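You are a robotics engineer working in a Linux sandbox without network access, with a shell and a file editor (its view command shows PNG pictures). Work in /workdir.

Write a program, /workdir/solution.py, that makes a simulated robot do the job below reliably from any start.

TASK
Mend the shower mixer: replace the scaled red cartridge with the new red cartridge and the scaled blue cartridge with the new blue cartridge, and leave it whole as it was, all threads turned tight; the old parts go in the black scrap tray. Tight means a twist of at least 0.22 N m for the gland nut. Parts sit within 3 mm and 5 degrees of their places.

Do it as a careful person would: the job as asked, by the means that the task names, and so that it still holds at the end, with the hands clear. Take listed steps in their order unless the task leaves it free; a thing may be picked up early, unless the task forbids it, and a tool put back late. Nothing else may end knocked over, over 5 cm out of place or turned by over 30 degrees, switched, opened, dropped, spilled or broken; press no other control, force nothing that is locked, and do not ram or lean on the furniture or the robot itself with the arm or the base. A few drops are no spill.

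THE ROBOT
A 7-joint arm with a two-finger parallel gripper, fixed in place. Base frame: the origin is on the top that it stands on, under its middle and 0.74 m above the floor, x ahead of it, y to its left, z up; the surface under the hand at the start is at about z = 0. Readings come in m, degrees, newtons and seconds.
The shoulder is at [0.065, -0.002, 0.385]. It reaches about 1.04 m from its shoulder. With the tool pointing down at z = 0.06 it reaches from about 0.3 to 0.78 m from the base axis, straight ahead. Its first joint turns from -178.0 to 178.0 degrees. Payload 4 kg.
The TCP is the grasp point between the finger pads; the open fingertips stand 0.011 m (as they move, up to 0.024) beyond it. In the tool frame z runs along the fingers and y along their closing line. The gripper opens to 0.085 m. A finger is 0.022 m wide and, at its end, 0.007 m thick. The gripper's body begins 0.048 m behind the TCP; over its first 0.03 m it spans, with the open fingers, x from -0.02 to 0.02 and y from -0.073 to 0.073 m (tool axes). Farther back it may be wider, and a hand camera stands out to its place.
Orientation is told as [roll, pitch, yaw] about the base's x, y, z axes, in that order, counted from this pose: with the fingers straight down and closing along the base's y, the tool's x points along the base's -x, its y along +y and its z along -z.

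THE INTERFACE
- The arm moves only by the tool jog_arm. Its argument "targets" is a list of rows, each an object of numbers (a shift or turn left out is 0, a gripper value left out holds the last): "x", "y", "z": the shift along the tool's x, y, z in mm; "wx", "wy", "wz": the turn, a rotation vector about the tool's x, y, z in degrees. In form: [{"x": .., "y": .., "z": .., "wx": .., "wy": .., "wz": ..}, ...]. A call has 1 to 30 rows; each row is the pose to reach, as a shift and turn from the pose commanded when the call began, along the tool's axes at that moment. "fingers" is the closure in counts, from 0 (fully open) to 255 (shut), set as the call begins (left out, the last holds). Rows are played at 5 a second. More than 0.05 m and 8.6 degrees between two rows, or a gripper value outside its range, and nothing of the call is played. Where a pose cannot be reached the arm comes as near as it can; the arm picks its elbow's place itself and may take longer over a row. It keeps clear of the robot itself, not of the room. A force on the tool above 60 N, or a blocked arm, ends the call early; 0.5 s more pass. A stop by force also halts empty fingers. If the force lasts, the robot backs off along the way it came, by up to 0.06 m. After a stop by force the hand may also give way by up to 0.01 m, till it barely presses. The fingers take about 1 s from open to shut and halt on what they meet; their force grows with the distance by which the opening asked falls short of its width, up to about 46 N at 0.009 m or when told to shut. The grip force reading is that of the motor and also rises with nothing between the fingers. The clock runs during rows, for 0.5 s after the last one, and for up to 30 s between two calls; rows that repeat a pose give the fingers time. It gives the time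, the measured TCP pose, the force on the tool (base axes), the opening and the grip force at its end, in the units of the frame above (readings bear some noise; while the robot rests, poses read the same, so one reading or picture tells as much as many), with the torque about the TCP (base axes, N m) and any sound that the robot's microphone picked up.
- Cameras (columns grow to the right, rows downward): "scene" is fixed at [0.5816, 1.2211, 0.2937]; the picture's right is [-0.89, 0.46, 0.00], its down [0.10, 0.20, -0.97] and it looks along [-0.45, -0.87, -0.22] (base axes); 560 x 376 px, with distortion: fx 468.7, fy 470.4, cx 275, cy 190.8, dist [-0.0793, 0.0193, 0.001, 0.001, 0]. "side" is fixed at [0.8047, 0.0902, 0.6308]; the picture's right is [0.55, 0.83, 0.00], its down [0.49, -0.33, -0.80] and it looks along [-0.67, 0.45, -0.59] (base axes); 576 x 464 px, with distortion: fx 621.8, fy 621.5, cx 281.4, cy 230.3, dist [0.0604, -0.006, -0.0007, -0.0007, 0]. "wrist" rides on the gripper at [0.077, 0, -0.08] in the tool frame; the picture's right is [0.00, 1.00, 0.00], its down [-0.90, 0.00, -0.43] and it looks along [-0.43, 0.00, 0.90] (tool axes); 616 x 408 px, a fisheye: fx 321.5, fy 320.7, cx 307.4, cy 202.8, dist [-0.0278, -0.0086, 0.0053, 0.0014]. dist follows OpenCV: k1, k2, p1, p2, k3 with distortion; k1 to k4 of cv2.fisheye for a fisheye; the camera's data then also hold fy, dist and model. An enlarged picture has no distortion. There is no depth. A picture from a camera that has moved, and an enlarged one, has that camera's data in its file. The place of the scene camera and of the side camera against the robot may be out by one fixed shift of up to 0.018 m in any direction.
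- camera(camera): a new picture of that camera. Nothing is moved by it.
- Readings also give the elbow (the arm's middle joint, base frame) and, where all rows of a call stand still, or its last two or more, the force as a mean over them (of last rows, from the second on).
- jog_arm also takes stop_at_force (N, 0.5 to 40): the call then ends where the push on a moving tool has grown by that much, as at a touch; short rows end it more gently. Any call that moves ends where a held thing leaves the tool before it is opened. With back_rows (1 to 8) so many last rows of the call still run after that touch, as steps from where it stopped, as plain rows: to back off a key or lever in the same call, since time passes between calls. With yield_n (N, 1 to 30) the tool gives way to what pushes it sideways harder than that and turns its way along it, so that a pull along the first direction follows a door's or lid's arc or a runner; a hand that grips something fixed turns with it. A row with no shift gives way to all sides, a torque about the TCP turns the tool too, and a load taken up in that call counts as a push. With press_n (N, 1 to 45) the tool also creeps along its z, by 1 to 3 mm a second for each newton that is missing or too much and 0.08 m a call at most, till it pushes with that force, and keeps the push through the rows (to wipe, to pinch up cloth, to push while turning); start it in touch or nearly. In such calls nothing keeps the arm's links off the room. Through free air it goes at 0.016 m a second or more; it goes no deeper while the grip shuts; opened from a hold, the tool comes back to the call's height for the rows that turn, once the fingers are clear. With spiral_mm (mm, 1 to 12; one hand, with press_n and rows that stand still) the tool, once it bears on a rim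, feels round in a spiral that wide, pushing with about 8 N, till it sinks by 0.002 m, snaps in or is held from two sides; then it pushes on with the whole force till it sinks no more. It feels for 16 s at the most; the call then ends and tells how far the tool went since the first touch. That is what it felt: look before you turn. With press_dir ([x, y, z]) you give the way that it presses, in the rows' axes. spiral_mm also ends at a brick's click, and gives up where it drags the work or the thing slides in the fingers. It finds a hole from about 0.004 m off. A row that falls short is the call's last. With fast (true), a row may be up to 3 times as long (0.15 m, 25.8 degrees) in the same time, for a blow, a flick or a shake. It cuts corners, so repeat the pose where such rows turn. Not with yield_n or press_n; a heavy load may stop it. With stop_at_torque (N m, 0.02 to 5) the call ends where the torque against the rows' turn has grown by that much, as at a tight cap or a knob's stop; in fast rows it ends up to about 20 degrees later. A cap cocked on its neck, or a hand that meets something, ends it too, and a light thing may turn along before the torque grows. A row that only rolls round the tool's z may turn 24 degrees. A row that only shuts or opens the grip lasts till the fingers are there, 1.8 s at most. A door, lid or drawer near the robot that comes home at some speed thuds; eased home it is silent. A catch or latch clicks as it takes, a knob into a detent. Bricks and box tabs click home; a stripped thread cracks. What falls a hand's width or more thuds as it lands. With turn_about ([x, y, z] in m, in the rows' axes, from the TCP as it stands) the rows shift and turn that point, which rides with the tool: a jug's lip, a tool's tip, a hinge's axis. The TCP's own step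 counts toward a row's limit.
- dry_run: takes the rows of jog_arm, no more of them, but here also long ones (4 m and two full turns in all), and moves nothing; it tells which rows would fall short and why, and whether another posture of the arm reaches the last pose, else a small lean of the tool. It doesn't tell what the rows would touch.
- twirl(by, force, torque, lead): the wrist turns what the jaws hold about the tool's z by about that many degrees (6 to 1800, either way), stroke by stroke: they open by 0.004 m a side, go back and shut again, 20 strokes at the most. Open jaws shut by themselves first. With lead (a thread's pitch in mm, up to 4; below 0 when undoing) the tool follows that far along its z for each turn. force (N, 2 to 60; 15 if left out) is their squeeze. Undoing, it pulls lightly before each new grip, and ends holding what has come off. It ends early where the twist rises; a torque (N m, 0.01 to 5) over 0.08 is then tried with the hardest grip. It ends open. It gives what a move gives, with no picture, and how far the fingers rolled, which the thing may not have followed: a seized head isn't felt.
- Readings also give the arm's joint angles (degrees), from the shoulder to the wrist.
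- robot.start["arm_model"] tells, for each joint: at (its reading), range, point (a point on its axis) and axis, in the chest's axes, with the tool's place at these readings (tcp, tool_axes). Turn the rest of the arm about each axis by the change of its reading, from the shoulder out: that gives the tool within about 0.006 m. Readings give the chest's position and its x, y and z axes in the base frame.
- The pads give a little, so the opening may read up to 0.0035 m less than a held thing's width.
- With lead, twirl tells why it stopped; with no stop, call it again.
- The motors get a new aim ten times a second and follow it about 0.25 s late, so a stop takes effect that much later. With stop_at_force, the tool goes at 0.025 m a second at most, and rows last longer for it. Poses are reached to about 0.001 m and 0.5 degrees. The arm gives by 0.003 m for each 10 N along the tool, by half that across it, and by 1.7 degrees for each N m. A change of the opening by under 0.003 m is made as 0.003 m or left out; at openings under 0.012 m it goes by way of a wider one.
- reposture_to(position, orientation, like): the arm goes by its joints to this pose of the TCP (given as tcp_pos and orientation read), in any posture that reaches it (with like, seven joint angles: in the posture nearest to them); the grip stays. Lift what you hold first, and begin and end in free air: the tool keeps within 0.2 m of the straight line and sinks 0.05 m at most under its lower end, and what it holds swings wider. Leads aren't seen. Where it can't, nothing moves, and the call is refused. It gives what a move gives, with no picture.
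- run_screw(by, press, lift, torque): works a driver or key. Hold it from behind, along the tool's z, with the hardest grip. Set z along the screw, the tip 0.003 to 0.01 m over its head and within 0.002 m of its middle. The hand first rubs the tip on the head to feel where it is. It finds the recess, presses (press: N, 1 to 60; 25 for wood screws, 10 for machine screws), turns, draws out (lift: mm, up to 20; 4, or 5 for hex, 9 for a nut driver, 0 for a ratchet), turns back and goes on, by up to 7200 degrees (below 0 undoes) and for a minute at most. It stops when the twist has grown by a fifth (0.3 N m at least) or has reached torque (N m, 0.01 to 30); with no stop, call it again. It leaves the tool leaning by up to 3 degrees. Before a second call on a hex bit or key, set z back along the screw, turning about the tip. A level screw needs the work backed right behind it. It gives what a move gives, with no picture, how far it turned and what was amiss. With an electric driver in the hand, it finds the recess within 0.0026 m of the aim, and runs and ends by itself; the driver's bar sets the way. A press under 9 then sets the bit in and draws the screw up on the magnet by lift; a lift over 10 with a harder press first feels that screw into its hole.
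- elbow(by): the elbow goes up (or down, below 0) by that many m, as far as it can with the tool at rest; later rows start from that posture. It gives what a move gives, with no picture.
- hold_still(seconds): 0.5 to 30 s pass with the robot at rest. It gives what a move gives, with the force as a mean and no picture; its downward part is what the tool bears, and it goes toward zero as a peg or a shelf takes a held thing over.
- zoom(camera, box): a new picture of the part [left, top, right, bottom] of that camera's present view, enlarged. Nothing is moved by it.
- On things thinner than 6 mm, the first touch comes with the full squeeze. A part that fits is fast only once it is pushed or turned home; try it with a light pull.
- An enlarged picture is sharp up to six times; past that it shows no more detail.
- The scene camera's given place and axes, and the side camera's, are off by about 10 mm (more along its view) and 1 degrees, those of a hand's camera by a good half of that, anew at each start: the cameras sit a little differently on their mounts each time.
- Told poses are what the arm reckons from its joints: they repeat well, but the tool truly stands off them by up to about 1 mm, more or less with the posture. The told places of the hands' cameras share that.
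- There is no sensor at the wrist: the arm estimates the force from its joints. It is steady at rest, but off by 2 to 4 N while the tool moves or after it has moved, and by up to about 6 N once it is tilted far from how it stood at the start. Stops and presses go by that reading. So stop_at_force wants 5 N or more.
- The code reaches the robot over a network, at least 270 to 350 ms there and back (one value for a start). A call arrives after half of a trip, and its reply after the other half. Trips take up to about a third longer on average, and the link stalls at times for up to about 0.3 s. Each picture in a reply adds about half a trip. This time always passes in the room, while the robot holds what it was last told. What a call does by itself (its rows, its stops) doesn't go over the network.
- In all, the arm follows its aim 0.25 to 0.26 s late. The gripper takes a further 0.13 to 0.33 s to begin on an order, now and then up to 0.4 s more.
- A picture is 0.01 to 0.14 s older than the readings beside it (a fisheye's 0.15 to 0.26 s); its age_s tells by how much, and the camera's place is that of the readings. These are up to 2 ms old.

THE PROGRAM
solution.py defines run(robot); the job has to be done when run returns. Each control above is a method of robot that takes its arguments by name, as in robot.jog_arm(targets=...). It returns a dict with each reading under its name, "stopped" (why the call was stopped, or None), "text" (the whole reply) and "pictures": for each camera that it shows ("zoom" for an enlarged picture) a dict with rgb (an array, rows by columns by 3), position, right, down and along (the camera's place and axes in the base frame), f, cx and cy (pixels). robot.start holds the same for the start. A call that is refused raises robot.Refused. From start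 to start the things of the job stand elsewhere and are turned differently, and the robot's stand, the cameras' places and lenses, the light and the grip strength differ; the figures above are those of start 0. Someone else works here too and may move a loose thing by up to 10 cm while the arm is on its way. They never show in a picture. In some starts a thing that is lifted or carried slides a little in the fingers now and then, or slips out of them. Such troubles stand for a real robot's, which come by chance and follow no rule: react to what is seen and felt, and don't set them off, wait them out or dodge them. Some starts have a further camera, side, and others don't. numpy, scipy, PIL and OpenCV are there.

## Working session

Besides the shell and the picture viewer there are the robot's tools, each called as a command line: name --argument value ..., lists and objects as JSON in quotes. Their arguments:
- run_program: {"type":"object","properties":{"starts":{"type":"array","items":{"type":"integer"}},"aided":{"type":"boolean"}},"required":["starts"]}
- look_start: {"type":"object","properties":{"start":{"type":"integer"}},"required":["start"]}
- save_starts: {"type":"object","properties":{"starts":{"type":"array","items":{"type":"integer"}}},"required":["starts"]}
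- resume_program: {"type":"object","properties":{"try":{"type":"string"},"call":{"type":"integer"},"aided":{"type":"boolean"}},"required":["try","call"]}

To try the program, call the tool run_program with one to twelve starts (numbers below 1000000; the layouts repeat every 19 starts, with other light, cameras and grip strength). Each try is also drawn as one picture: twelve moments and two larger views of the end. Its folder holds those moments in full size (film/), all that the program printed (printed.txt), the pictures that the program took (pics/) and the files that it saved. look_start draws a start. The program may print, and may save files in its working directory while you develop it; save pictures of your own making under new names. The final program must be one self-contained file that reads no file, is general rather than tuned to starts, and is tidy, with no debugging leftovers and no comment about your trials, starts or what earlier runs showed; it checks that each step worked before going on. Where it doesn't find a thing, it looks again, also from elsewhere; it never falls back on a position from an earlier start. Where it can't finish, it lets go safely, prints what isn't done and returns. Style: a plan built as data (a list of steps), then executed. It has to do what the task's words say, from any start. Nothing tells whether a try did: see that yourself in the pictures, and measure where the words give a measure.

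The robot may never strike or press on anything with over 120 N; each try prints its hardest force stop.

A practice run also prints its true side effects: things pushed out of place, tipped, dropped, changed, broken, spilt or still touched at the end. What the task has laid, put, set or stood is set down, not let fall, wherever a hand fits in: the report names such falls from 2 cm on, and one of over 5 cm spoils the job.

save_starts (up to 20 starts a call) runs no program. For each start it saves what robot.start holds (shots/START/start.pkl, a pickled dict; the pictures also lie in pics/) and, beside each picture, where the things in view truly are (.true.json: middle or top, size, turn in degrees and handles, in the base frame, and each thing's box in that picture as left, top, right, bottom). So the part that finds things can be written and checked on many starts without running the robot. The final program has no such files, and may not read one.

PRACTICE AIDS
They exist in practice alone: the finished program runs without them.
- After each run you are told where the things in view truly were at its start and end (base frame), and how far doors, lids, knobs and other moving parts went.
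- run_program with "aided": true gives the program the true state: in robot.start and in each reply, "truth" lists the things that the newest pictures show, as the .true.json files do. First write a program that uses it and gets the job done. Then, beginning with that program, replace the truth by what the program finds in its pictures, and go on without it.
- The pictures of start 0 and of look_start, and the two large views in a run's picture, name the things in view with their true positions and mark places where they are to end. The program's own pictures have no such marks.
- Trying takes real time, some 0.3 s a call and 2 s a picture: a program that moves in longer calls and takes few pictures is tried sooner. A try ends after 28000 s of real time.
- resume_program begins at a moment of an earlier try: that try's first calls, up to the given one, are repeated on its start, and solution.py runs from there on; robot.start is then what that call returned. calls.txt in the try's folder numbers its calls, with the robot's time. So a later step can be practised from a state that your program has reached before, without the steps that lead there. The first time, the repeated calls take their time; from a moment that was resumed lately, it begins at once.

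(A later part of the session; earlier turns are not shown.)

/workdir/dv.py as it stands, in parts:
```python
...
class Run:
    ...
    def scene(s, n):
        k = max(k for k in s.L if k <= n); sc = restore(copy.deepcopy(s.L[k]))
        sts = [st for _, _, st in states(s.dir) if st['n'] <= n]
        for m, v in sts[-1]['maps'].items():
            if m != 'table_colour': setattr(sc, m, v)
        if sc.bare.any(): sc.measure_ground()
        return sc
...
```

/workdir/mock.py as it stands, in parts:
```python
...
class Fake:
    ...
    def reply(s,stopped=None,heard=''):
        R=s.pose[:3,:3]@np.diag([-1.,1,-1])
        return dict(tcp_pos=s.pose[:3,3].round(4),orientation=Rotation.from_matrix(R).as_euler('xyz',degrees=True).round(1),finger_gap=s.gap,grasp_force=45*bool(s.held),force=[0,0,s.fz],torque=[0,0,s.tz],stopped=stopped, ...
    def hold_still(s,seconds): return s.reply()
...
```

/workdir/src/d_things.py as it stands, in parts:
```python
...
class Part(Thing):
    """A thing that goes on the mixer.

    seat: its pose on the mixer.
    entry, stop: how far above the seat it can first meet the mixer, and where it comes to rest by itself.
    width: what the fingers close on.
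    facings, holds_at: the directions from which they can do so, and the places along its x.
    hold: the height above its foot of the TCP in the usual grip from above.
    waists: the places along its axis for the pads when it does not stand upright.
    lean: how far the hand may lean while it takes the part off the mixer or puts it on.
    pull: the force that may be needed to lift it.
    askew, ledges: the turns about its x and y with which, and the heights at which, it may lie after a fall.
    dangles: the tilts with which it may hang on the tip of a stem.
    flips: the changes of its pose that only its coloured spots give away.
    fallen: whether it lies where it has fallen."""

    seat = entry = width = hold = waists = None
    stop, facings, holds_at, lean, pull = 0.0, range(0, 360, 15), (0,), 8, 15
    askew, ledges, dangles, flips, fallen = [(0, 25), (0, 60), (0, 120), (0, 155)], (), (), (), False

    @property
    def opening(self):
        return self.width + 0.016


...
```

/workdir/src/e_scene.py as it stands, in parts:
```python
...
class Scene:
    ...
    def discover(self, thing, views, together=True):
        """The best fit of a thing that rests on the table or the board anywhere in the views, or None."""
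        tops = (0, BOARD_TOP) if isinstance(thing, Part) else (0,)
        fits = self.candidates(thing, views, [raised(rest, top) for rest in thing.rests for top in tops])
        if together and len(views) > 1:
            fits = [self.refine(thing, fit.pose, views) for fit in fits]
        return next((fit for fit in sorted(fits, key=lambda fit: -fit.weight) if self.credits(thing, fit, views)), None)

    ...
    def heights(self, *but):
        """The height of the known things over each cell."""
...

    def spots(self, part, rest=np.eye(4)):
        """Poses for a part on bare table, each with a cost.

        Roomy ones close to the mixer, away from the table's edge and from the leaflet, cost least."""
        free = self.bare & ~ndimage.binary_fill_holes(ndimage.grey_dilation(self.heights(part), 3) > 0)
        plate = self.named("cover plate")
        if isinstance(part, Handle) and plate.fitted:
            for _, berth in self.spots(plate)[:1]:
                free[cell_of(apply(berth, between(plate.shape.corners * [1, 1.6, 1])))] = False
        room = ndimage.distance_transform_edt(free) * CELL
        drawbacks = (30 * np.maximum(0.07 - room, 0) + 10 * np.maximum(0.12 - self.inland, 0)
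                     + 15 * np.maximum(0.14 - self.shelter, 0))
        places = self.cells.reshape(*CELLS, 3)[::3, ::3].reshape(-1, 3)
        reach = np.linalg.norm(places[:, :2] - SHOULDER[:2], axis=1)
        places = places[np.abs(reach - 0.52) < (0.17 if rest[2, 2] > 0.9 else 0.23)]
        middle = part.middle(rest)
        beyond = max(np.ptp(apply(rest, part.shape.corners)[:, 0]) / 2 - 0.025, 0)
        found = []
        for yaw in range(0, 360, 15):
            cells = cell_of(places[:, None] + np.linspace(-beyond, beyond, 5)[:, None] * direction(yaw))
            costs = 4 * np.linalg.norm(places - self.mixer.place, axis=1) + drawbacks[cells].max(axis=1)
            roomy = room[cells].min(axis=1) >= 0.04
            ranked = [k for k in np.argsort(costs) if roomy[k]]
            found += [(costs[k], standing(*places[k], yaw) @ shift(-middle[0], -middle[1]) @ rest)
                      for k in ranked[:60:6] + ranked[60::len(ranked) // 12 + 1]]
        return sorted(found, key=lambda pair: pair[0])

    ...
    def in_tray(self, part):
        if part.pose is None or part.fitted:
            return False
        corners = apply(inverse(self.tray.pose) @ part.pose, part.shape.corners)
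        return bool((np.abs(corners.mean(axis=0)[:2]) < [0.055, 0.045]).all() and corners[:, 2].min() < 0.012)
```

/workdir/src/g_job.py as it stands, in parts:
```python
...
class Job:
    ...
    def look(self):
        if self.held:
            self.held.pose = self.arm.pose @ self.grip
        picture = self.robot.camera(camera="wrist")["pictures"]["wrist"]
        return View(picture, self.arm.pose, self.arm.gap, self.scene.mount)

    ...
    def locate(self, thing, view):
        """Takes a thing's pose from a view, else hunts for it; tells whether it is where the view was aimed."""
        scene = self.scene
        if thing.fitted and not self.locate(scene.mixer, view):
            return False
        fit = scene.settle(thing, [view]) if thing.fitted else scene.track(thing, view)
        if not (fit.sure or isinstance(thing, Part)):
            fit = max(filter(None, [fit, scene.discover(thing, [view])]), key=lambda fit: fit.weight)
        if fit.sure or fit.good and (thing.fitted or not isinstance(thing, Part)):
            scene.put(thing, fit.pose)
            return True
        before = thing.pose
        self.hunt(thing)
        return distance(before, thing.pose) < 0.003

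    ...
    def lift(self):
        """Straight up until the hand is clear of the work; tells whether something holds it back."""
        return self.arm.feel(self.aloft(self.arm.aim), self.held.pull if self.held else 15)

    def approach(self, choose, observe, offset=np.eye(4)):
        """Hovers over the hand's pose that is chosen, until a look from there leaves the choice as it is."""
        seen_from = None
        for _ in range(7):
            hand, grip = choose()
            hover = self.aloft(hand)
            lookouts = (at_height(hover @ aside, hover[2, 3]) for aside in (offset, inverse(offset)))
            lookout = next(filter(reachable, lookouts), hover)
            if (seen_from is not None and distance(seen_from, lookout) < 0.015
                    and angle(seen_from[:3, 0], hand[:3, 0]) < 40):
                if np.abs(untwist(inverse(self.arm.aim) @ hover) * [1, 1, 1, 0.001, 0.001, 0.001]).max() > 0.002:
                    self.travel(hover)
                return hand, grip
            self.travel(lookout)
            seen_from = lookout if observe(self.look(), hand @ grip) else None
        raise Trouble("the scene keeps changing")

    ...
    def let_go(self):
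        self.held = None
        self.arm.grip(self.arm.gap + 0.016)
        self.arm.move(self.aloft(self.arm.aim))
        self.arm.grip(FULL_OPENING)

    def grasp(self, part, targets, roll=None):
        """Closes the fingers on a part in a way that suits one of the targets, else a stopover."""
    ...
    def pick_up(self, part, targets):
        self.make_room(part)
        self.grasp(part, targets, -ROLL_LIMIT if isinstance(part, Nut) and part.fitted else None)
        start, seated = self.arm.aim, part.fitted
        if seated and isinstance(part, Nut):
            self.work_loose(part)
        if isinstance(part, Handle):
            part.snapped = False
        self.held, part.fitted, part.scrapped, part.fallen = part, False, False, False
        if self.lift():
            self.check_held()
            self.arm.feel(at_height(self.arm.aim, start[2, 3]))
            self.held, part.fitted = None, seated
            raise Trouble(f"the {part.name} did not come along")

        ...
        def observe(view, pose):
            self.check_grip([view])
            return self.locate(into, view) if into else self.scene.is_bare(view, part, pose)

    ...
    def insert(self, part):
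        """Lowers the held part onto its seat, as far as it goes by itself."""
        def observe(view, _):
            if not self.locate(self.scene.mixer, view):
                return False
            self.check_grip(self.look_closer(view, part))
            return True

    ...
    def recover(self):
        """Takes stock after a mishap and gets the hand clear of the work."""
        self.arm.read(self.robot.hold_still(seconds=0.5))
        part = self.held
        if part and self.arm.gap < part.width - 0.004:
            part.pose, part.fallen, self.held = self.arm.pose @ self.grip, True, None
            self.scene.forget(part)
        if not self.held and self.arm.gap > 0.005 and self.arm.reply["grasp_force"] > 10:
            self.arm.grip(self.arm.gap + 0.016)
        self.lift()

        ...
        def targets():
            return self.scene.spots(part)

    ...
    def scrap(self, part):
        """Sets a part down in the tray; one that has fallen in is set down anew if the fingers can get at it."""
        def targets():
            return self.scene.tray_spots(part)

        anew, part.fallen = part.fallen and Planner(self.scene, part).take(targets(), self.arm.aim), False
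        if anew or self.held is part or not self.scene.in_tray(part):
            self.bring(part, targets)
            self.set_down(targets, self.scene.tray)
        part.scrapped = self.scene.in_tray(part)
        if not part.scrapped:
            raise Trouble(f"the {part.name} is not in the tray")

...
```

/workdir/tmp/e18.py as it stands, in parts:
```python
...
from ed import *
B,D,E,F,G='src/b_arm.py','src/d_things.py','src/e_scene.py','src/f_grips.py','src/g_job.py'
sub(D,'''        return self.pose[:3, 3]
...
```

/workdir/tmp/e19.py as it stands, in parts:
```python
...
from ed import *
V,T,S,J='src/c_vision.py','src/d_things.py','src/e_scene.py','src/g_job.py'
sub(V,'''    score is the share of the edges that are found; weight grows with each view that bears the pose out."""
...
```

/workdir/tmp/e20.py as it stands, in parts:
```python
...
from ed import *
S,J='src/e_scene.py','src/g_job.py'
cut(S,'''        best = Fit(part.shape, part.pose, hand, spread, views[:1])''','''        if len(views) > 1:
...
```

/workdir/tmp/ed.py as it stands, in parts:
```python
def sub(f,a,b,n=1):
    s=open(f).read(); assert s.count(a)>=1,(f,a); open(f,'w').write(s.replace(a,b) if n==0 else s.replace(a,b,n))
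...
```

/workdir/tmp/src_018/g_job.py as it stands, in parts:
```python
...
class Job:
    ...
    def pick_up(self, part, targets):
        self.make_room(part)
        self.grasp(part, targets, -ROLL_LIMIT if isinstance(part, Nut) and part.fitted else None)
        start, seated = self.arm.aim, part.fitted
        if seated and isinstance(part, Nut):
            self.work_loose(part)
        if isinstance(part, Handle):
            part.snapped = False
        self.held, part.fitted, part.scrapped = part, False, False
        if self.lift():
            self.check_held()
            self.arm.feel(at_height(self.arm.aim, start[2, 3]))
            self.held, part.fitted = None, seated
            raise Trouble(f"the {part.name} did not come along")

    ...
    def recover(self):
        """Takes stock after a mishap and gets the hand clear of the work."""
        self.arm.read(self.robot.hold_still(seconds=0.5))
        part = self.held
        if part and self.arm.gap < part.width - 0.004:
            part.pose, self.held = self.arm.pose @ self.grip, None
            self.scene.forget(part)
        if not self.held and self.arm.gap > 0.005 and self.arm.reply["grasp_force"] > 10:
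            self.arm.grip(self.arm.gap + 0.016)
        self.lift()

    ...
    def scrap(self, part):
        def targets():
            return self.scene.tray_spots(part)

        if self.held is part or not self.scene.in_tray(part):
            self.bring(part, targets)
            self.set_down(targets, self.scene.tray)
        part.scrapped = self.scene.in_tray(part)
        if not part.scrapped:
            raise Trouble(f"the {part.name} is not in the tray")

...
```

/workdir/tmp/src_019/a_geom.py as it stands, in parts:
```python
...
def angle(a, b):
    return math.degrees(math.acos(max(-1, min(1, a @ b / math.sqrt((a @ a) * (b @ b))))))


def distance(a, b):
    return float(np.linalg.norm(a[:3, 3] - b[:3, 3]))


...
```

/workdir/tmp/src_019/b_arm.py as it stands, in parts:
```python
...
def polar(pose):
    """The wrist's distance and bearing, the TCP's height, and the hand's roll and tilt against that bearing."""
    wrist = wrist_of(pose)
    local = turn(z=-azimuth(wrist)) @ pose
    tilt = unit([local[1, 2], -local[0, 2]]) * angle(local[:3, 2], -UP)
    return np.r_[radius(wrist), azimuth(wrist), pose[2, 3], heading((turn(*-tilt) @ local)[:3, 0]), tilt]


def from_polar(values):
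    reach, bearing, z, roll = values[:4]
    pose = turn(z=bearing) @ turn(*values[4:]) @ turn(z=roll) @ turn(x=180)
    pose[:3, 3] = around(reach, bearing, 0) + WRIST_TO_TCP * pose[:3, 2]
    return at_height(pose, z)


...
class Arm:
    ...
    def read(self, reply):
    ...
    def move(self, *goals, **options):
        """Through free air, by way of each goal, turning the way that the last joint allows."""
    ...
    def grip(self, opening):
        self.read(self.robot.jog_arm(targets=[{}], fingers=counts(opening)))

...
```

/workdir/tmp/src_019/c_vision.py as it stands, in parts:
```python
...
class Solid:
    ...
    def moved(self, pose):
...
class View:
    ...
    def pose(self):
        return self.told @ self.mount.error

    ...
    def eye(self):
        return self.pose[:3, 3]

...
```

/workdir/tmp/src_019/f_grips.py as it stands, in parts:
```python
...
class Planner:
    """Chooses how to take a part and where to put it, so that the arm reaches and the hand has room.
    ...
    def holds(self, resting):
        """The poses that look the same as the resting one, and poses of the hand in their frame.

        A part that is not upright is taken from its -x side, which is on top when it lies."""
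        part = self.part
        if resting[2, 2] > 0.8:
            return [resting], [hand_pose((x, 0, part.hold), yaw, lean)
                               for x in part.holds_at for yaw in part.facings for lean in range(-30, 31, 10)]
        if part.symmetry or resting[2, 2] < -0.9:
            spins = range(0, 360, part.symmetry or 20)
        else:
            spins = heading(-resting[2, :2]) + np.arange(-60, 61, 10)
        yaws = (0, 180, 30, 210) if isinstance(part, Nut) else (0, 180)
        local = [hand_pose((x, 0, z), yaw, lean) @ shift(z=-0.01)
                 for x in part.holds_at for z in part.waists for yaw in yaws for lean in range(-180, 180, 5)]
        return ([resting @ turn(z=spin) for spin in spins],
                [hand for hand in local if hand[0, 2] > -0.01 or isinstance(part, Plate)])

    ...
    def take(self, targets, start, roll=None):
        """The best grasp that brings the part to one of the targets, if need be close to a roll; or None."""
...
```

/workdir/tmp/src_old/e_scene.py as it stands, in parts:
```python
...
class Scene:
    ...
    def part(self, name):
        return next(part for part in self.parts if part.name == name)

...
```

```bash
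cd /workdir; grep -n -E '^!!|^==|DROP|SLIDE|MOVED|EXAMINED|scrap tray' runs/020_start636/log.txt | cut -c1-200 | head -50; sed -n 243,293p runs/020_start645/log.txt | cut -c1-200
```

```text
1:== survey mixer #0 t0.0 real1
12:== find scrap tray #16 t31.6 real116
13:    discover #16 scrap tray: s0.67 w2.10 n673 [332.5, 690.3, -1.3] y62.2 t0.0  err [-0.5, 0.3, -1.3] cpu3
14:== map_table mixer #16 t31.6 real120
15:== find new red cartridge #16 t31.6 real120
17:== find new blue cartridge #16 t31.6 real130
19:== remove red handle #16 t31.6 real140
32:== remove blue handle #29 t82.8 real305
45:== remove cover plate #42 t113.6 real422
50:  SLIDE cover plate 3.2
59:  MOVED mixer [14.4, -27.7, 0.0] -7
60:== remove red gland nut #58 t149.7 real547
86:== scrap scaled red cartridge #91 t246.4 real1049
91:  SLIDE scaled red cartridge 10.7
96:    track #101 scrap tray: s0.77 w0.47 n104 [333.4, 689.8, -0.1] y62.0 t0.0 d[0.9, -0.5, 1.2] r[0.0, 0.0, -0.2] err [0.4, -0.2, -0.1] cpu0
99:    track #108 scrap tray: s0.85 w0.55 n120 [332.9, 689.7, -0.2] y62.0 t0.0 d[-0.5, -0.1, -0.0] r[0.0, -0.0, -0.1] err [-0.1, -0.3, -0.2] cpu0
101:== fit new red cartridge #108 t285.8 real1181
114:== fit red gland nut #123 t324.0 real1322
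127:== tighten red gland nut #138 t361.5 real1472
147:== remove blue gland nut #164 t436.1 real1819
169:== scrap scaled blue cartridge #197 t533.8 real2257
177:    track #204 scrap tray: s0.74 w0.43 n95 [329.4, 684.5, 0.1] y61.6 t0.0 d[-3.5, -5.2, 0.3] r[0.0, 0.0, -0.4] err [-3.6, -5.5, 0.1] cpu0
178:  DROP scaled blue cartridge [341.1, 706.5, 145.0] y74.9 t0.1
180:!! scrap scaled blue cartridge: dropped on purpose
192:  EXAMINED scaled blue cartridge s0.75 w1.34 n416 [511.1, 733.0, 17.0] y57.1 t99.5 [{'centre': [0.53, 0.763, 0.012], 'yaw': 157.0, 'tilt': 100}]
209:    track #243 scrap tray: s0.00 w0.00 n0 [329.4, 684.5, 0.0] y61.6 t0.0 d[0.0, 0.0, -0.1] r[-0.0, 0.0, -0.0] err [-3.6, -5.5, 0.0] cpu0
210:    discover scrap tray: none cpu0
212:    discover #245 scrap tray: s0.51 w0.18 n74 [326.6, 700.6, -0.0] y152.3 t0.0 d[-2.8, 16.1, -0.1] r[0.0, -0.0, 90.7] err [-6.4, 10.6, -0.0] cpu0
214:    discover #247 scrap tray: s0.60 w0.28 n88 [334.3, 687.3, -0.0] y61.8 t0.0 d[4.9, 2.8, -0.1] r[-0.0, 0.0, 0.2] err [1.3, -2.7, -0.0] cpu0
217:    track #249 scrap tray: s0.00 w0.00 n0 [334.3, 687.3, 0.0] y61.8 t0.0 d[0.0, 0.0, 0.0] r[0.0, -0.0, -0.0] err [1.3, -2.7, 0.0] cpu0
218:    discover #249 scrap tray: s0.46 w0.16 n116 [-312.6, 910.4, 0.0] y168.5 t0.0 d[-647.0, 223.2, 0.0] r[0.0, -0.0, 106.8] err [-645.6, 220.4, 0.0] cpu1
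219:!! scrap scaled blue cartridge: the scaled blue cartridge can't be put down in this grip
230:  SLIDE scaled blue cartridge 21.9
272:!! scrap scaled blue cartridge: no grip on the scaled blue cartridge suits its place
314:!! scrap scaled blue cartridge: no grip on the scaled blue cartridge suits its place
356:!! scrap scaled blue cartridge: no grip on the scaled blue cartridge suits its place
398:!! scrap scaled blue cartridge: no grip on the scaled blue cartridge suits its place
440:!! scrap scaled blue cartridge: no grip on the scaled blue cartridge suits its place
482:!! scrap scaled blue cartridge: no grip on the scaled blue cartridge suits its place
485:!! Not done: scrap scaled blue cartridge; fit new blue cartridge; fit blue gland nut; tighten blue gland nut; fit cover plate; fit red handle; fit blue handle; inspect scrap tray; inspect mixer
  MOVED scrap tray [19.8, 76.9, 0.0] 17
== scrap scaled blue cartridge #298 t897.5 real3359
  look #300 t901.4 p[498.0, 572.0, 170.0] roll-46 lean10
    track #300 mixer: s0.81 w0.51 n646 [480.9, 524.0, 0.2] y69.5 t0.0 d[-0.2, -0.2, 0.1] r[0.0, 0.0, 0.1] err [-1.1, -1.0, 0.2] cpu0
    settle #300 scaled blue cartridge: s0.70 w0.40 n138 [498.7, 570.8, 40.3] y69.5 t0.0 d[0.2, -0.0, 0.1] r[0.0, -0.0, -0.0] err [-0.3, -1.2, 0.3] cpu0
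  feel #301 [498.7, 570.8, 102.3] -> False p[499.0, 571.0, 102.1] roll-46 lean10.1 F[2.3, 0.6, 1.1] Tz0.03 gap0.0285
  SLIDE scaled blue cartridge 14.4
  feel #304 [498.7, 570.8, 116.7] -> False p[499.1, 571.3, 116.8] roll-46 lean10.1 F[1.5, 1.0, -0.4] Tz-0.1 gap0.0277
  feel #306 [498.7, 570.8, 206.8] -> False p[499.3, 570.7, 206.8] roll-46 lean10.1 F[0.9, 0.0, -0.6] Tz-0.11 gap0.0122
  look #308 t920.7 p[418.0, 367.0, 207.0] roll-66 lean10
    in_hand #308 scaled blue cartridge: s0.69 w0.32 n66 [417.0, 367.5, 129.7] y45.0 t0.3 d[-0.4, 0.2, -15.1] r[-0.0, -0.1, 0.0] err [-0.9, -0.7, -0.3] cpu0
    bare True [417.5, 367.5, 0.0] y45.0 t0.0
  look #310 t923.4 p[418.0, 367.0, 221.0] roll-66 lean10
    in_hand #310 scaled blue cartridge: s0.69 w0.32 n66 [416.9, 367.7, 144.1] y45.0 t0.3 d[-0.3, -0.4, -0.4] r[-0.1, -0.0, -0.0] err [-1.1, -0.5, -0.9] cpu0
    bare True [417.5, 367.5, 0.0] y45.0 t0.0
  feel #312 [418.6, 367.6, 67.2] -> True p[419.0, 367.4, 76.4] roll-66 lean10.0 F[1.0, -0.1, 0.0] Tz-0.03 gap0.0122
  look #316 t938.4 p[419.0, 368.0, 170.0] roll-66 lean10
    track #316 scaled blue cartridge: s0.82 w0.52 n147 [418.7, 366.6, -0.0] y45.0 t0.0 d[1.2, -0.9, -0.0] r[0.0, 0.0, -0.0] err [-0.3, -0.4, -0.0] cpu0
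  look #318 t941.4 p[419.0, 367.0, 168.0] roll-61 lean0
    track #318 scaled blue cartridge: s0.74 w0.44 n151 [418.5, 366.6, 0.0] y45.0 t0.0 d[-0.2, -0.0, 0.0] r[-0.0, -0.0, -0.0] err [-0.5, -0.4, 0.0] cpu0
  feel #319 [418.5, 366.6, 62.0] -> False p[418.6, 366.8, 61.8] roll-60 lean0.1 F[1.3, 0.1, 1.3] Tz-0.08 gap0.0285
  SLIDE scaled blue cartridge 9.2
  feel #322 [418.5, 366.6, 71.2] -> False p[418.3, 365.9, 71.4] roll-60 lean0.1 F[1.8, 0.5, 0.3] Tz-0.11 gap0.0277
  feel #324 [418.5, 366.6, 206.8] -> False p[418.5, 366.6, 206.8] roll-61 lean0.1 F[0.6, 0.0, -0.4] Tz-0.04 gap0.0122
  look #326 t962.5 p[418.0, 367.0, 206.0] roll-61 lean0
    in_hand #326 scaled blue cartridge: s0.65 w0.30 n73 [417.1, 367.0, 134.5] y45.1 t0.3 d[-0.5, -0.1, -10.0] r[-0.1, -0.3, -0.0] err [-1.1, -0.0, -0.5] cpu0
    bare True [417.5, 367.5, 0.0] y45.0 t0.0
  feel #329 [418.5, 367.4, 61.7] -> True p[419.0, 367.3, 71.0] roll-61 lean0.1 F[0.3, 0.1, 1.0] Tz0.13 gap0.0122
  look #333 t979.4 p[418.0, 367.0, 169.0] roll-61 lean0
    track #333 scaled blue cartridge: s0.78 w0.48 n151 [419.2, 366.9, 0.0] y45.0 t0.0 d[1.7, -0.6, 0.0] r[0.0, -0.0, 0.0] err [0.2, -1.1, 0.0] cpu0
  look #335 t982.2 p[419.0, 367.0, 168.0] roll-61 lean0
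    track #335 scaled blue cartridge: s0.77 w0.47 n151 [419.2, 366.9, 0.0] y45.0 t0.0 d[-0.0, -0.0, -0.0] r[0.0, 0.0, -0.0] err [0.1, -1.1, 0.0] cpu0
  feel #336 [419.1, 366.9, 62.0] -> False p[418.8, 367.1, 61.7] roll-61 lean0.1 F[0.6, 0.0, 0.9] Tz0.02 gap0.0285
  feel #338 [419.1, 366.9, 206.7] -> False p[419.4, 366.7, 207.0] roll-60 lean0.0 F[0.3, -0.6, -0.8] Tz-0.03 gap0.0122
  look #340 t999.3 p[417.0, 368.0, 207.0] roll-61 lean0
    in_hand #340 scaled blue cartridge: s0.70 w0.32 n62 [416.7, 367.6, 145.0] y45.1 t0.4 d[-0.8, -0.0, -0.3] r[0.1, 0.3, 0.0] err [-1.1, -0.5, 0.0] cpu0
    bare True [417.5, 367.5, 0.0] y45.0 t0.0
  feel #342 [417.6, 367.7, 52.0] -> True p[417.3, 367.9, 61.9] roll-62 lean0.5 F[1.0, -0.7, 0.3] Tz0.05 gap0.0122
  look #346 t1014.3 p[417.0, 368.0, 168.0] roll-61 lean0
    track #346 scaled blue cartridge: s0.76 w0.46 n151 [417.6, 367.2, -0.0] y45.0 t0.0 d[0.1, -0.3, -0.0] r[0.0, 0.0, 0.0] err [-0.4, -0.8, -0.0] cpu0
  look #348 t1017.3 p[418.0, 367.0, 168.0] roll-61 lean0
    track #348 scaled blue cartridge: s0.82 w0.52 n151 [417.8, 367.1, 0.2] y45.0 t0.0 d[0.2, -0.0, 0.2] r[-0.0, -0.0, -0.0] err [-0.2, -0.9, 0.2] cpu0
  feel #349 [417.8, 367.1, 62.2] -> False p[417.6, 367.5, 61.9] roll-61 lean0.1 F[0.4, 0.1, 0.7] Tz0.06 gap0.0281
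  feel #351 [417.8, 367.1, 206.7] -> False p[417.9, 366.5, 207.4] roll-61 lean0.0 F[0.5, 0.4, -0.5] Tz-0.18 gap0.0122
  look #353 t1034.0 p[417.0, 367.0, 207.0] roll-61 lean0
    in_hand #353 scaled blue cartridge: s0.64 w0.26 n62 [416.5, 367.0, 144.5] y45.1 t0.3 d[-0.7, -0.2, -0.6] r[0.0, 0.2, 0.0] err [-1.3, 0.0, -0.5] cpu0
    bare True [417.5, 367.5, 0.0] y45.0 t0.0
  feel #355 [417.7, 367.8, 52.3] -> True p[418.4, 368.0, 62.1] roll-61 lean0.1 F[0.8, -0.6, 0.4] Tz0.04 gap0.0122
  look #359 t1048.8 p[418.0, 368.0, 168.0] roll-61 lean0
    track #359 scaled blue cartridge: s0.78 w0.48 n151 [418.6, 367.5, 0.1] y45.0 t0.0 d[1.1, -0.0, 0.1] r[0.0, -0.0, -0.0] err [-0.4, -0.5, 0.1] cpu0
!! scrap scaled blue cartridge: no grip on the scaled blue cartridge suits its place
```

```bash
cd /workdir; rm -rf tmp/src_020; cp -r src tmp/src_020; cat tmp/ed.py; cat > tmp/e21.py <<'E'
import sys; sys.path.insert(0,'tmp')
from ed import sub
S,G,F,T='src/e_scene.py','src/g_job.py','src/f_grips.py','src/d_things.py'
sub(S,"    def spots(self, part, rest=np.eye(4)):","    def spots(self, part, rest=np.eye(4), ignored=None):")
sub(S,"ndimage.grey_dilation(self.heights(part), 3) > 0)","ndimage.grey_dilation(self.heights(part, ignored), 3) > 0)")
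sub(S,"self.spots(plate)[:1]","self.spots(plate, ignored=part)[:1]")
sub(G,'''            fit = max(filter(None, [fit, scene.discover(thing, [view])]), key=lambda fit: fit.weight)
''','''            moved = scene.discover(thing, [view])
            if moved and moved.weight > fit.weight and distance(moved.pose, thing.pose) < 0.15:
                fit = moved
''')
sub(G,'''        """Hovers over the hand's pose that is chosen, until a look from there leaves the choice as it is."""
        seen_from = None
''','''        """Hovers over the hand's pose that is chosen, until the choice is one that a look from there has passed."""
        seen_from = []
''')
sub(G,'''            if (seen_from is not None and distance(seen_from, lookout) < 0.015
                    and angle(seen_from[:3, 0], hand[:3, 0]) < 40):
''','''            if any(distance(pose, lookout) < 0.015 and angle(pose[:3, 0], hand[:3, 0]) < 40 for pose in seen_from):
''')
sub(G,"seen_from = lookout if observe(self.look(), hand @ grip) else None","seen_from = seen_from + [lookout] if observe(self.look(), hand @ grip) else []")
sub(G,"self.held, part.fitted, part.scrapped, part.fallen = part, False, False, False","self.held, part.fitted, part.scrapped = part, False, False")
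sub(G,'''        """Takes stock after a mishap and gets the hand clear of the work."""
        self.arm.read(self.robot.hold_still(seconds=0.5))
''','''        """Takes stock after a mishap; gets the hand clear of the work and the arm clear of its own stand."""
        cramped = "robot's body" in str(self.arm.reply.get("stopped"))
        self.arm.read(self.robot.hold_still(seconds=0.5))
''')
sub(G,"part.pose, part.fallen, self.held = self.arm.pose @ self.grip, True, None","part.pose, self.held = self.arm.pose @ self.grip, None")
sub(G,'''            self.arm.grip(self.arm.gap + 0.016)
        self.lift()
''','''            self.arm.grip(self.arm.gap + 0.016)
        self.lift()
        if cramped:
            self.arm.move(from_polar(polar(self.arm.aim) + [0.03, -4, 0, 0, 0, 0]))
''')
sub(G,'''        """Sets a part down in the tray; one that has fallen in is set down anew if the fingers can get at it."""
''','''        """Sets a part down in the tray."""
''')
sub(G,'''        anew, part.fallen = part.fallen and Planner(self.scene, part).take(targets(), self.arm.aim), False
        if anew or self.held is part or not self.scene.in_tray(part):
''','''        if self.held is part or not self.scene.in_tray(part):
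''')
sub(T,'''    flips: the changes of its pose that only its coloured spots give away.
    fallen: whether it lies where it has fallen."""''','''    flips: the changes of its pose that only its coloured spots give away."""''')
sub(T,"askew, ledges, dangles, flips, fallen = [(0, 25), (0, 60), (0, 120), (0, 155)], (), (), (), False","askew, ledges, dangles, flips = [(0, 25), (0, 60), (0, 120), (0, 155)], (), (), ()")
sub(F,"for lean in range(-30, 31, 10)]","for lean in range(-30, 61, 10)]")
E
python3 tmp/e21.py; grep -n fallen src/*.py; ./build.sh; cat mock.py | head -120
```

```text
def sub(f,a,b,n=1):
    s=open(f).read(); assert s.count(a)>=1,(f,a); open(f,'w').write(s.replace(a,b) if n==0 else s.replace(a,b,n))
def cut(f,a,b,new):
    s=open(f).read(); i=s.index(a); j=s.index(b,i) if b else len(s); open(f,'w').write(s[:i]+new+s[j:])
src/e_scene.py:261:        """The best fit in several views of a part that may have fallen, even onto the mixer; or None."""
2010 solution.py
import sys,json,types
from dev import *
def layout(s):
    T={}
    for f in glob.glob(f'shots/{s}/pics/*.true.json'):
        d=json.load(open(f))
        for t in (d if isinstance(d,list) else d.get('things',d)): T[t['name']]=t
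    return T
import pickle
class Fake:
    class Refused(Exception): pass
    def __init__(s,n,drop=0,seed=0):
        s.rng=np.random.default_rng(seed); s.drop=drop
        st=pickle.load(open(f'shots/{n}/start.pkl','rb')); s.start=st; a=Arm(s); s.pose=a.pose.copy(); s.gap=.085; s.t=0; s.calls=0; s.pics=0
        T={}
        for k in (n,n+19,n+38):
            if glob.glob(f'shots/{k}'): T.update(layout(k))
        s.T=T; s.w=w=Scene(); m=T['shower mixer body']; w.put(w.mixer,standing(*m['centre'][:2],0,m['yaw']))
        t=T['black scrap tray']; w.put(w.tray,standing(*t['top'][:2],0,t['yaw']))
        for c in ('new red cartridge','new blue cartridge'):
            t=T[c]; p=w.named(c)
            p.pose=standing(*t['centre'][:2],t['centre'][2]-.035) if t['tilt']<10 else standing(*t['centre'][:2],0,s.rng.uniform(0,360))@shift(-.035)@p.rests[1]
        for p in w.parts:
            if isinstance(p,Nut): p.wound=1090; p.pose=p.pose@turn(z=s.rng.uniform(0,60))
        s.held=None; s.q7=st['joint angles'][6]; s.tz=0; s.fz=0; s.worst=[9,9,0]; s.dl=s.q7+wrap(polar(s.pose)[3]-s.q7)
    def reply(s,stopped=None,heard=''):
        R=s.pose[:3,:3]@np.diag([-1.,1,-1])
        return dict(tcp_pos=s.pose[:3,3].round(4),orientation=Rotation.from_matrix(R).as_euler('xyz',degrees=True).round(1),finger_gap=s.gap,grasp_force=45*bool(s.held),force=[0,0,s.fz],torque=[0,0,s.tz],stopped=stopped,text='left the tool' if stopped=='slipped' else '',heard=heard,**{'joint angles':[0]*6+[s.q7]})
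    def hold_still(s,seconds): return s.reply()
    def elbow(s,by): return s.reply()
    def support(s,p):
        seat=s.w.mixer.pose@p.seat
        if np.linalg.norm((seat-p.pose)[:2,3])<.003: return seat[2,3]+(p.stop if isinstance(p,Nut) else 0),True
        if (np.abs(apply(inverse(s.w.tray.pose),p.place)[:2])<.05).all(): return .004,False
        return 0,False
    def jog_arm(s,targets,fingers=None,fast=False,stop_at_force=None,stop_at_torque=None,**k):
        s.calls+=1; s.t+=.9; assert 1<=len(targets)<=30; heard=''
        if fingers is not None:
            want=.085*(1-fingers/255)
            if want>s.gap: 
                if s.held:
                    p=s.held; z,seat=s.support(p); h=lowest(p.pose,p.shape.corners)-z
                    if h>.002: print('   released',p.name,'from',round(h,4))
                    p.fitted=seat
                s.held=None; s.gap=want
            elif not s.held:
                s.gap=want
                for p in s.w.parts:
                    c=apply(inverse(s.pose)@p.pose,[(x,0,z) for x in p.holds_at for z in np.linspace(0,p.shape.corners[:,2].max(),80)])
                    if want<p.width and ((np.abs(c[:,0])<.011)&(np.abs(c[:,1])<.005)&(c[:,2]<finger_reach(p.width))&(c[:,2]>-.012)).sum()>=4:
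                        if not s.held or p.width>s.held.width: s.held=p
                if s.held: s.gap=s.held.width; s.g=inverse(s.pose)@s.held.pose
            if targets==[{}]: s.t+=.7
        start=getattr(s,'cmd',s.pose); prev=start
        for r in targets:
            P=start@shift(*[r.get(a,0)/1000 for a in 'xyz'])@turn(*[r.get(a,0) for a in('wx','wy','wz')])
            d=untwist(inverse(prev)@P); rot=np.linalg.norm(d[3:]); pure=np.linalg.norm(d[3:5])<.01
            assert np.linalg.norm(d[:3])<(.15 if fast else .05) and rot<(25.8 if fast else 24 if pure else 8.6),(d,fast)
            s.t+=max(.2,np.linalg.norm(d[:3])/.025 if stop_at_force else 0); prev=P
            st,b,ro=posture(P); s.dl+=wrap(polar(P)[3]-s.dl)
            if s.calls>3 and (st>.7305 or abs(ro)>165): print('   FAR',round(st,4),round(ro),np.round(P[:3,3],3),round(angle(P[:3,2],-UP)),[x.name for x in __import__('traceback').extract_stack()][-7:-2])
            if s.calls>3:
                s.worst=[min(s.worst[0],round(.735-st,3)),min(s.worst[1],round(b)),max(s.worst[2],round(abs(ro)),round(abs(s.dl)))]
            s.q7=s.dl+wrap(ro-s.dl); s.pose=s.cmd=P; s.fz=0
            p=s.held
            if p:
                p.pose=P@s.g
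                if isinstance(p,Nut) and p.fitted and (p.wound>0 or d[5]>1):
                    p.wound+=d[5]; s.tz=max(0,p.wound-1087)*.09
                    if stop_at_torque and d[5]>0 and s.tz>stop_at_torque: 
                        back=p.wound-1085; p.wound=1085; s.pose=s.cmd=P@turn(z=-back); s.tz=0; return s.reply('torque')
                    continue
                z,seat=s.support(p); h=lowest(p.pose,p.shape.corners)-z
                if h>.004: p.fitted=False
                if h<0:
                    s.pose=raised(P,-h); p.pose=s.pose@s.g; s.fz=-h*2400
                    if isinstance(p,Handle) and seat and s.fz>20: heard='snap'
                    if stop_at_force and s.fz>stop_at_force: s.cmd=s.pose; return s.reply('force')
                if fast and s.rng.random()<s.drop*(1+6*isinstance(p,Plate)*p.upright):
                    rest=p.rests[s.rng.integers(len(p.rests))] if not isinstance(p,Plate) else p.rests[2]
                    while True:
                        q=p.place[:2]+s.rng.normal(0,.1,2)
                        if all(np.linalg.norm(q-o.place[:2])>(.16 if o is s.w.mixer or isinstance(o,(Plate,Tray)) or isinstance(p,Plate) else .08) for o in s.w.known(p)) and .3<radius(q)<.8 and -15<azimuth(q)<88: break
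                    p.pose=standing(*q,0,s.rng.uniform(0,360))@rest; s.held=None; s.gap=0; print('   DROP',p.name,fmt(p.pose),round(radius(q),2),round(azimuth(q))); return s.reply('slipped')
            if fast:
                pts=apply(P,hand_cloud(s.gap)[::5]) 
                if pts[:,2].min()<.125 and abs(d[0])+abs(d[1])>.01 and np.linalg.norm((P-start)[:2,3])>.02: print('   low',round(pts[:,2].min(),3))
        return s.reply(heard=heard)
class F:
    good=True; sure=True; score=1; weight=1; count=100
    def __init__(s,p): s.pose=p.copy()
def play(n,drop=0,seed=0):
    r=Fake(n,drop,seed); w=r.w
    def look(j):
        r.pics+=1; r.t+=.6
        if j.held: j.held.pose=j.arm.pose@j.grip
        return types.SimpleNamespace(hand=j.arm.pose)
    Job.look=look; Job.look_closer=lambda j,v,*a:[v]
    def true(t):
        p=w.named(t.name).pose
        return F(p)
    Scene.track=lambda s,t,v:true(t); Scene.discover=lambda s,t,v,**k:true(t); Scene.pin_down=lambda s,t,v:true(t); Scene.refine=lambda s,t,p,v:true(t); Scene.settle=lambda s,t,v:true(t) if w.named(t.name).fitted else types.SimpleNamespace(good=False,sure=False,score=0,weight=0,pose=t.seat); Scene.in_hand=lambda s,t,v:F(t.pose)
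    Scene.calibrate=lambda s,v:0; Scene.learn_table=lambda s,v:0; Scene.is_bare=lambda *a:True
    def mg(s,v):
        c=s.cells.reshape(*CELLS,3); m=w.mixer.pose; l=apply(inverse(m),c); s.bare=(l[...,1]>-.2)&(l[...,1]<.2)&(np.abs(l[...,0])<.5)
        L=r.T.get('mixer leaflet')
        if L: s.tall=np.linalg.norm(c[...,:2]-L['centre'][:2],axis=2)<.12; s.bare&=~s.tall
    Scene.map_ground=mg
    sd=Job.set_down
    def set_down(j,*a,**k):
        p=j.held; sd(j,*a,**k)
        if V or not p.upright: print('     down',p.name,fmt(p.pose),'lean',round(angle(j.arm.aim[:3,2],-UP)))
    Job.set_down=set_down
    t0=time.time(); run(r); Job.set_down=sd
    print(n,'t',round(r.t),'calls',r.calls,'pics',r.pics,'cpu',round(time.time()-t0),'worst',r.worst,[p.name for p in w.parts if p.fitted!=(not p.name.startswith('scaled'))])
V=False
Scene.either_way=None
if __name__=='__main__':
    V='v' in sys.argv[1]; drop=float(sys.argv[2])
    for n in sys.argv[3:]: play(int(n)%19,drop,int(n))
```

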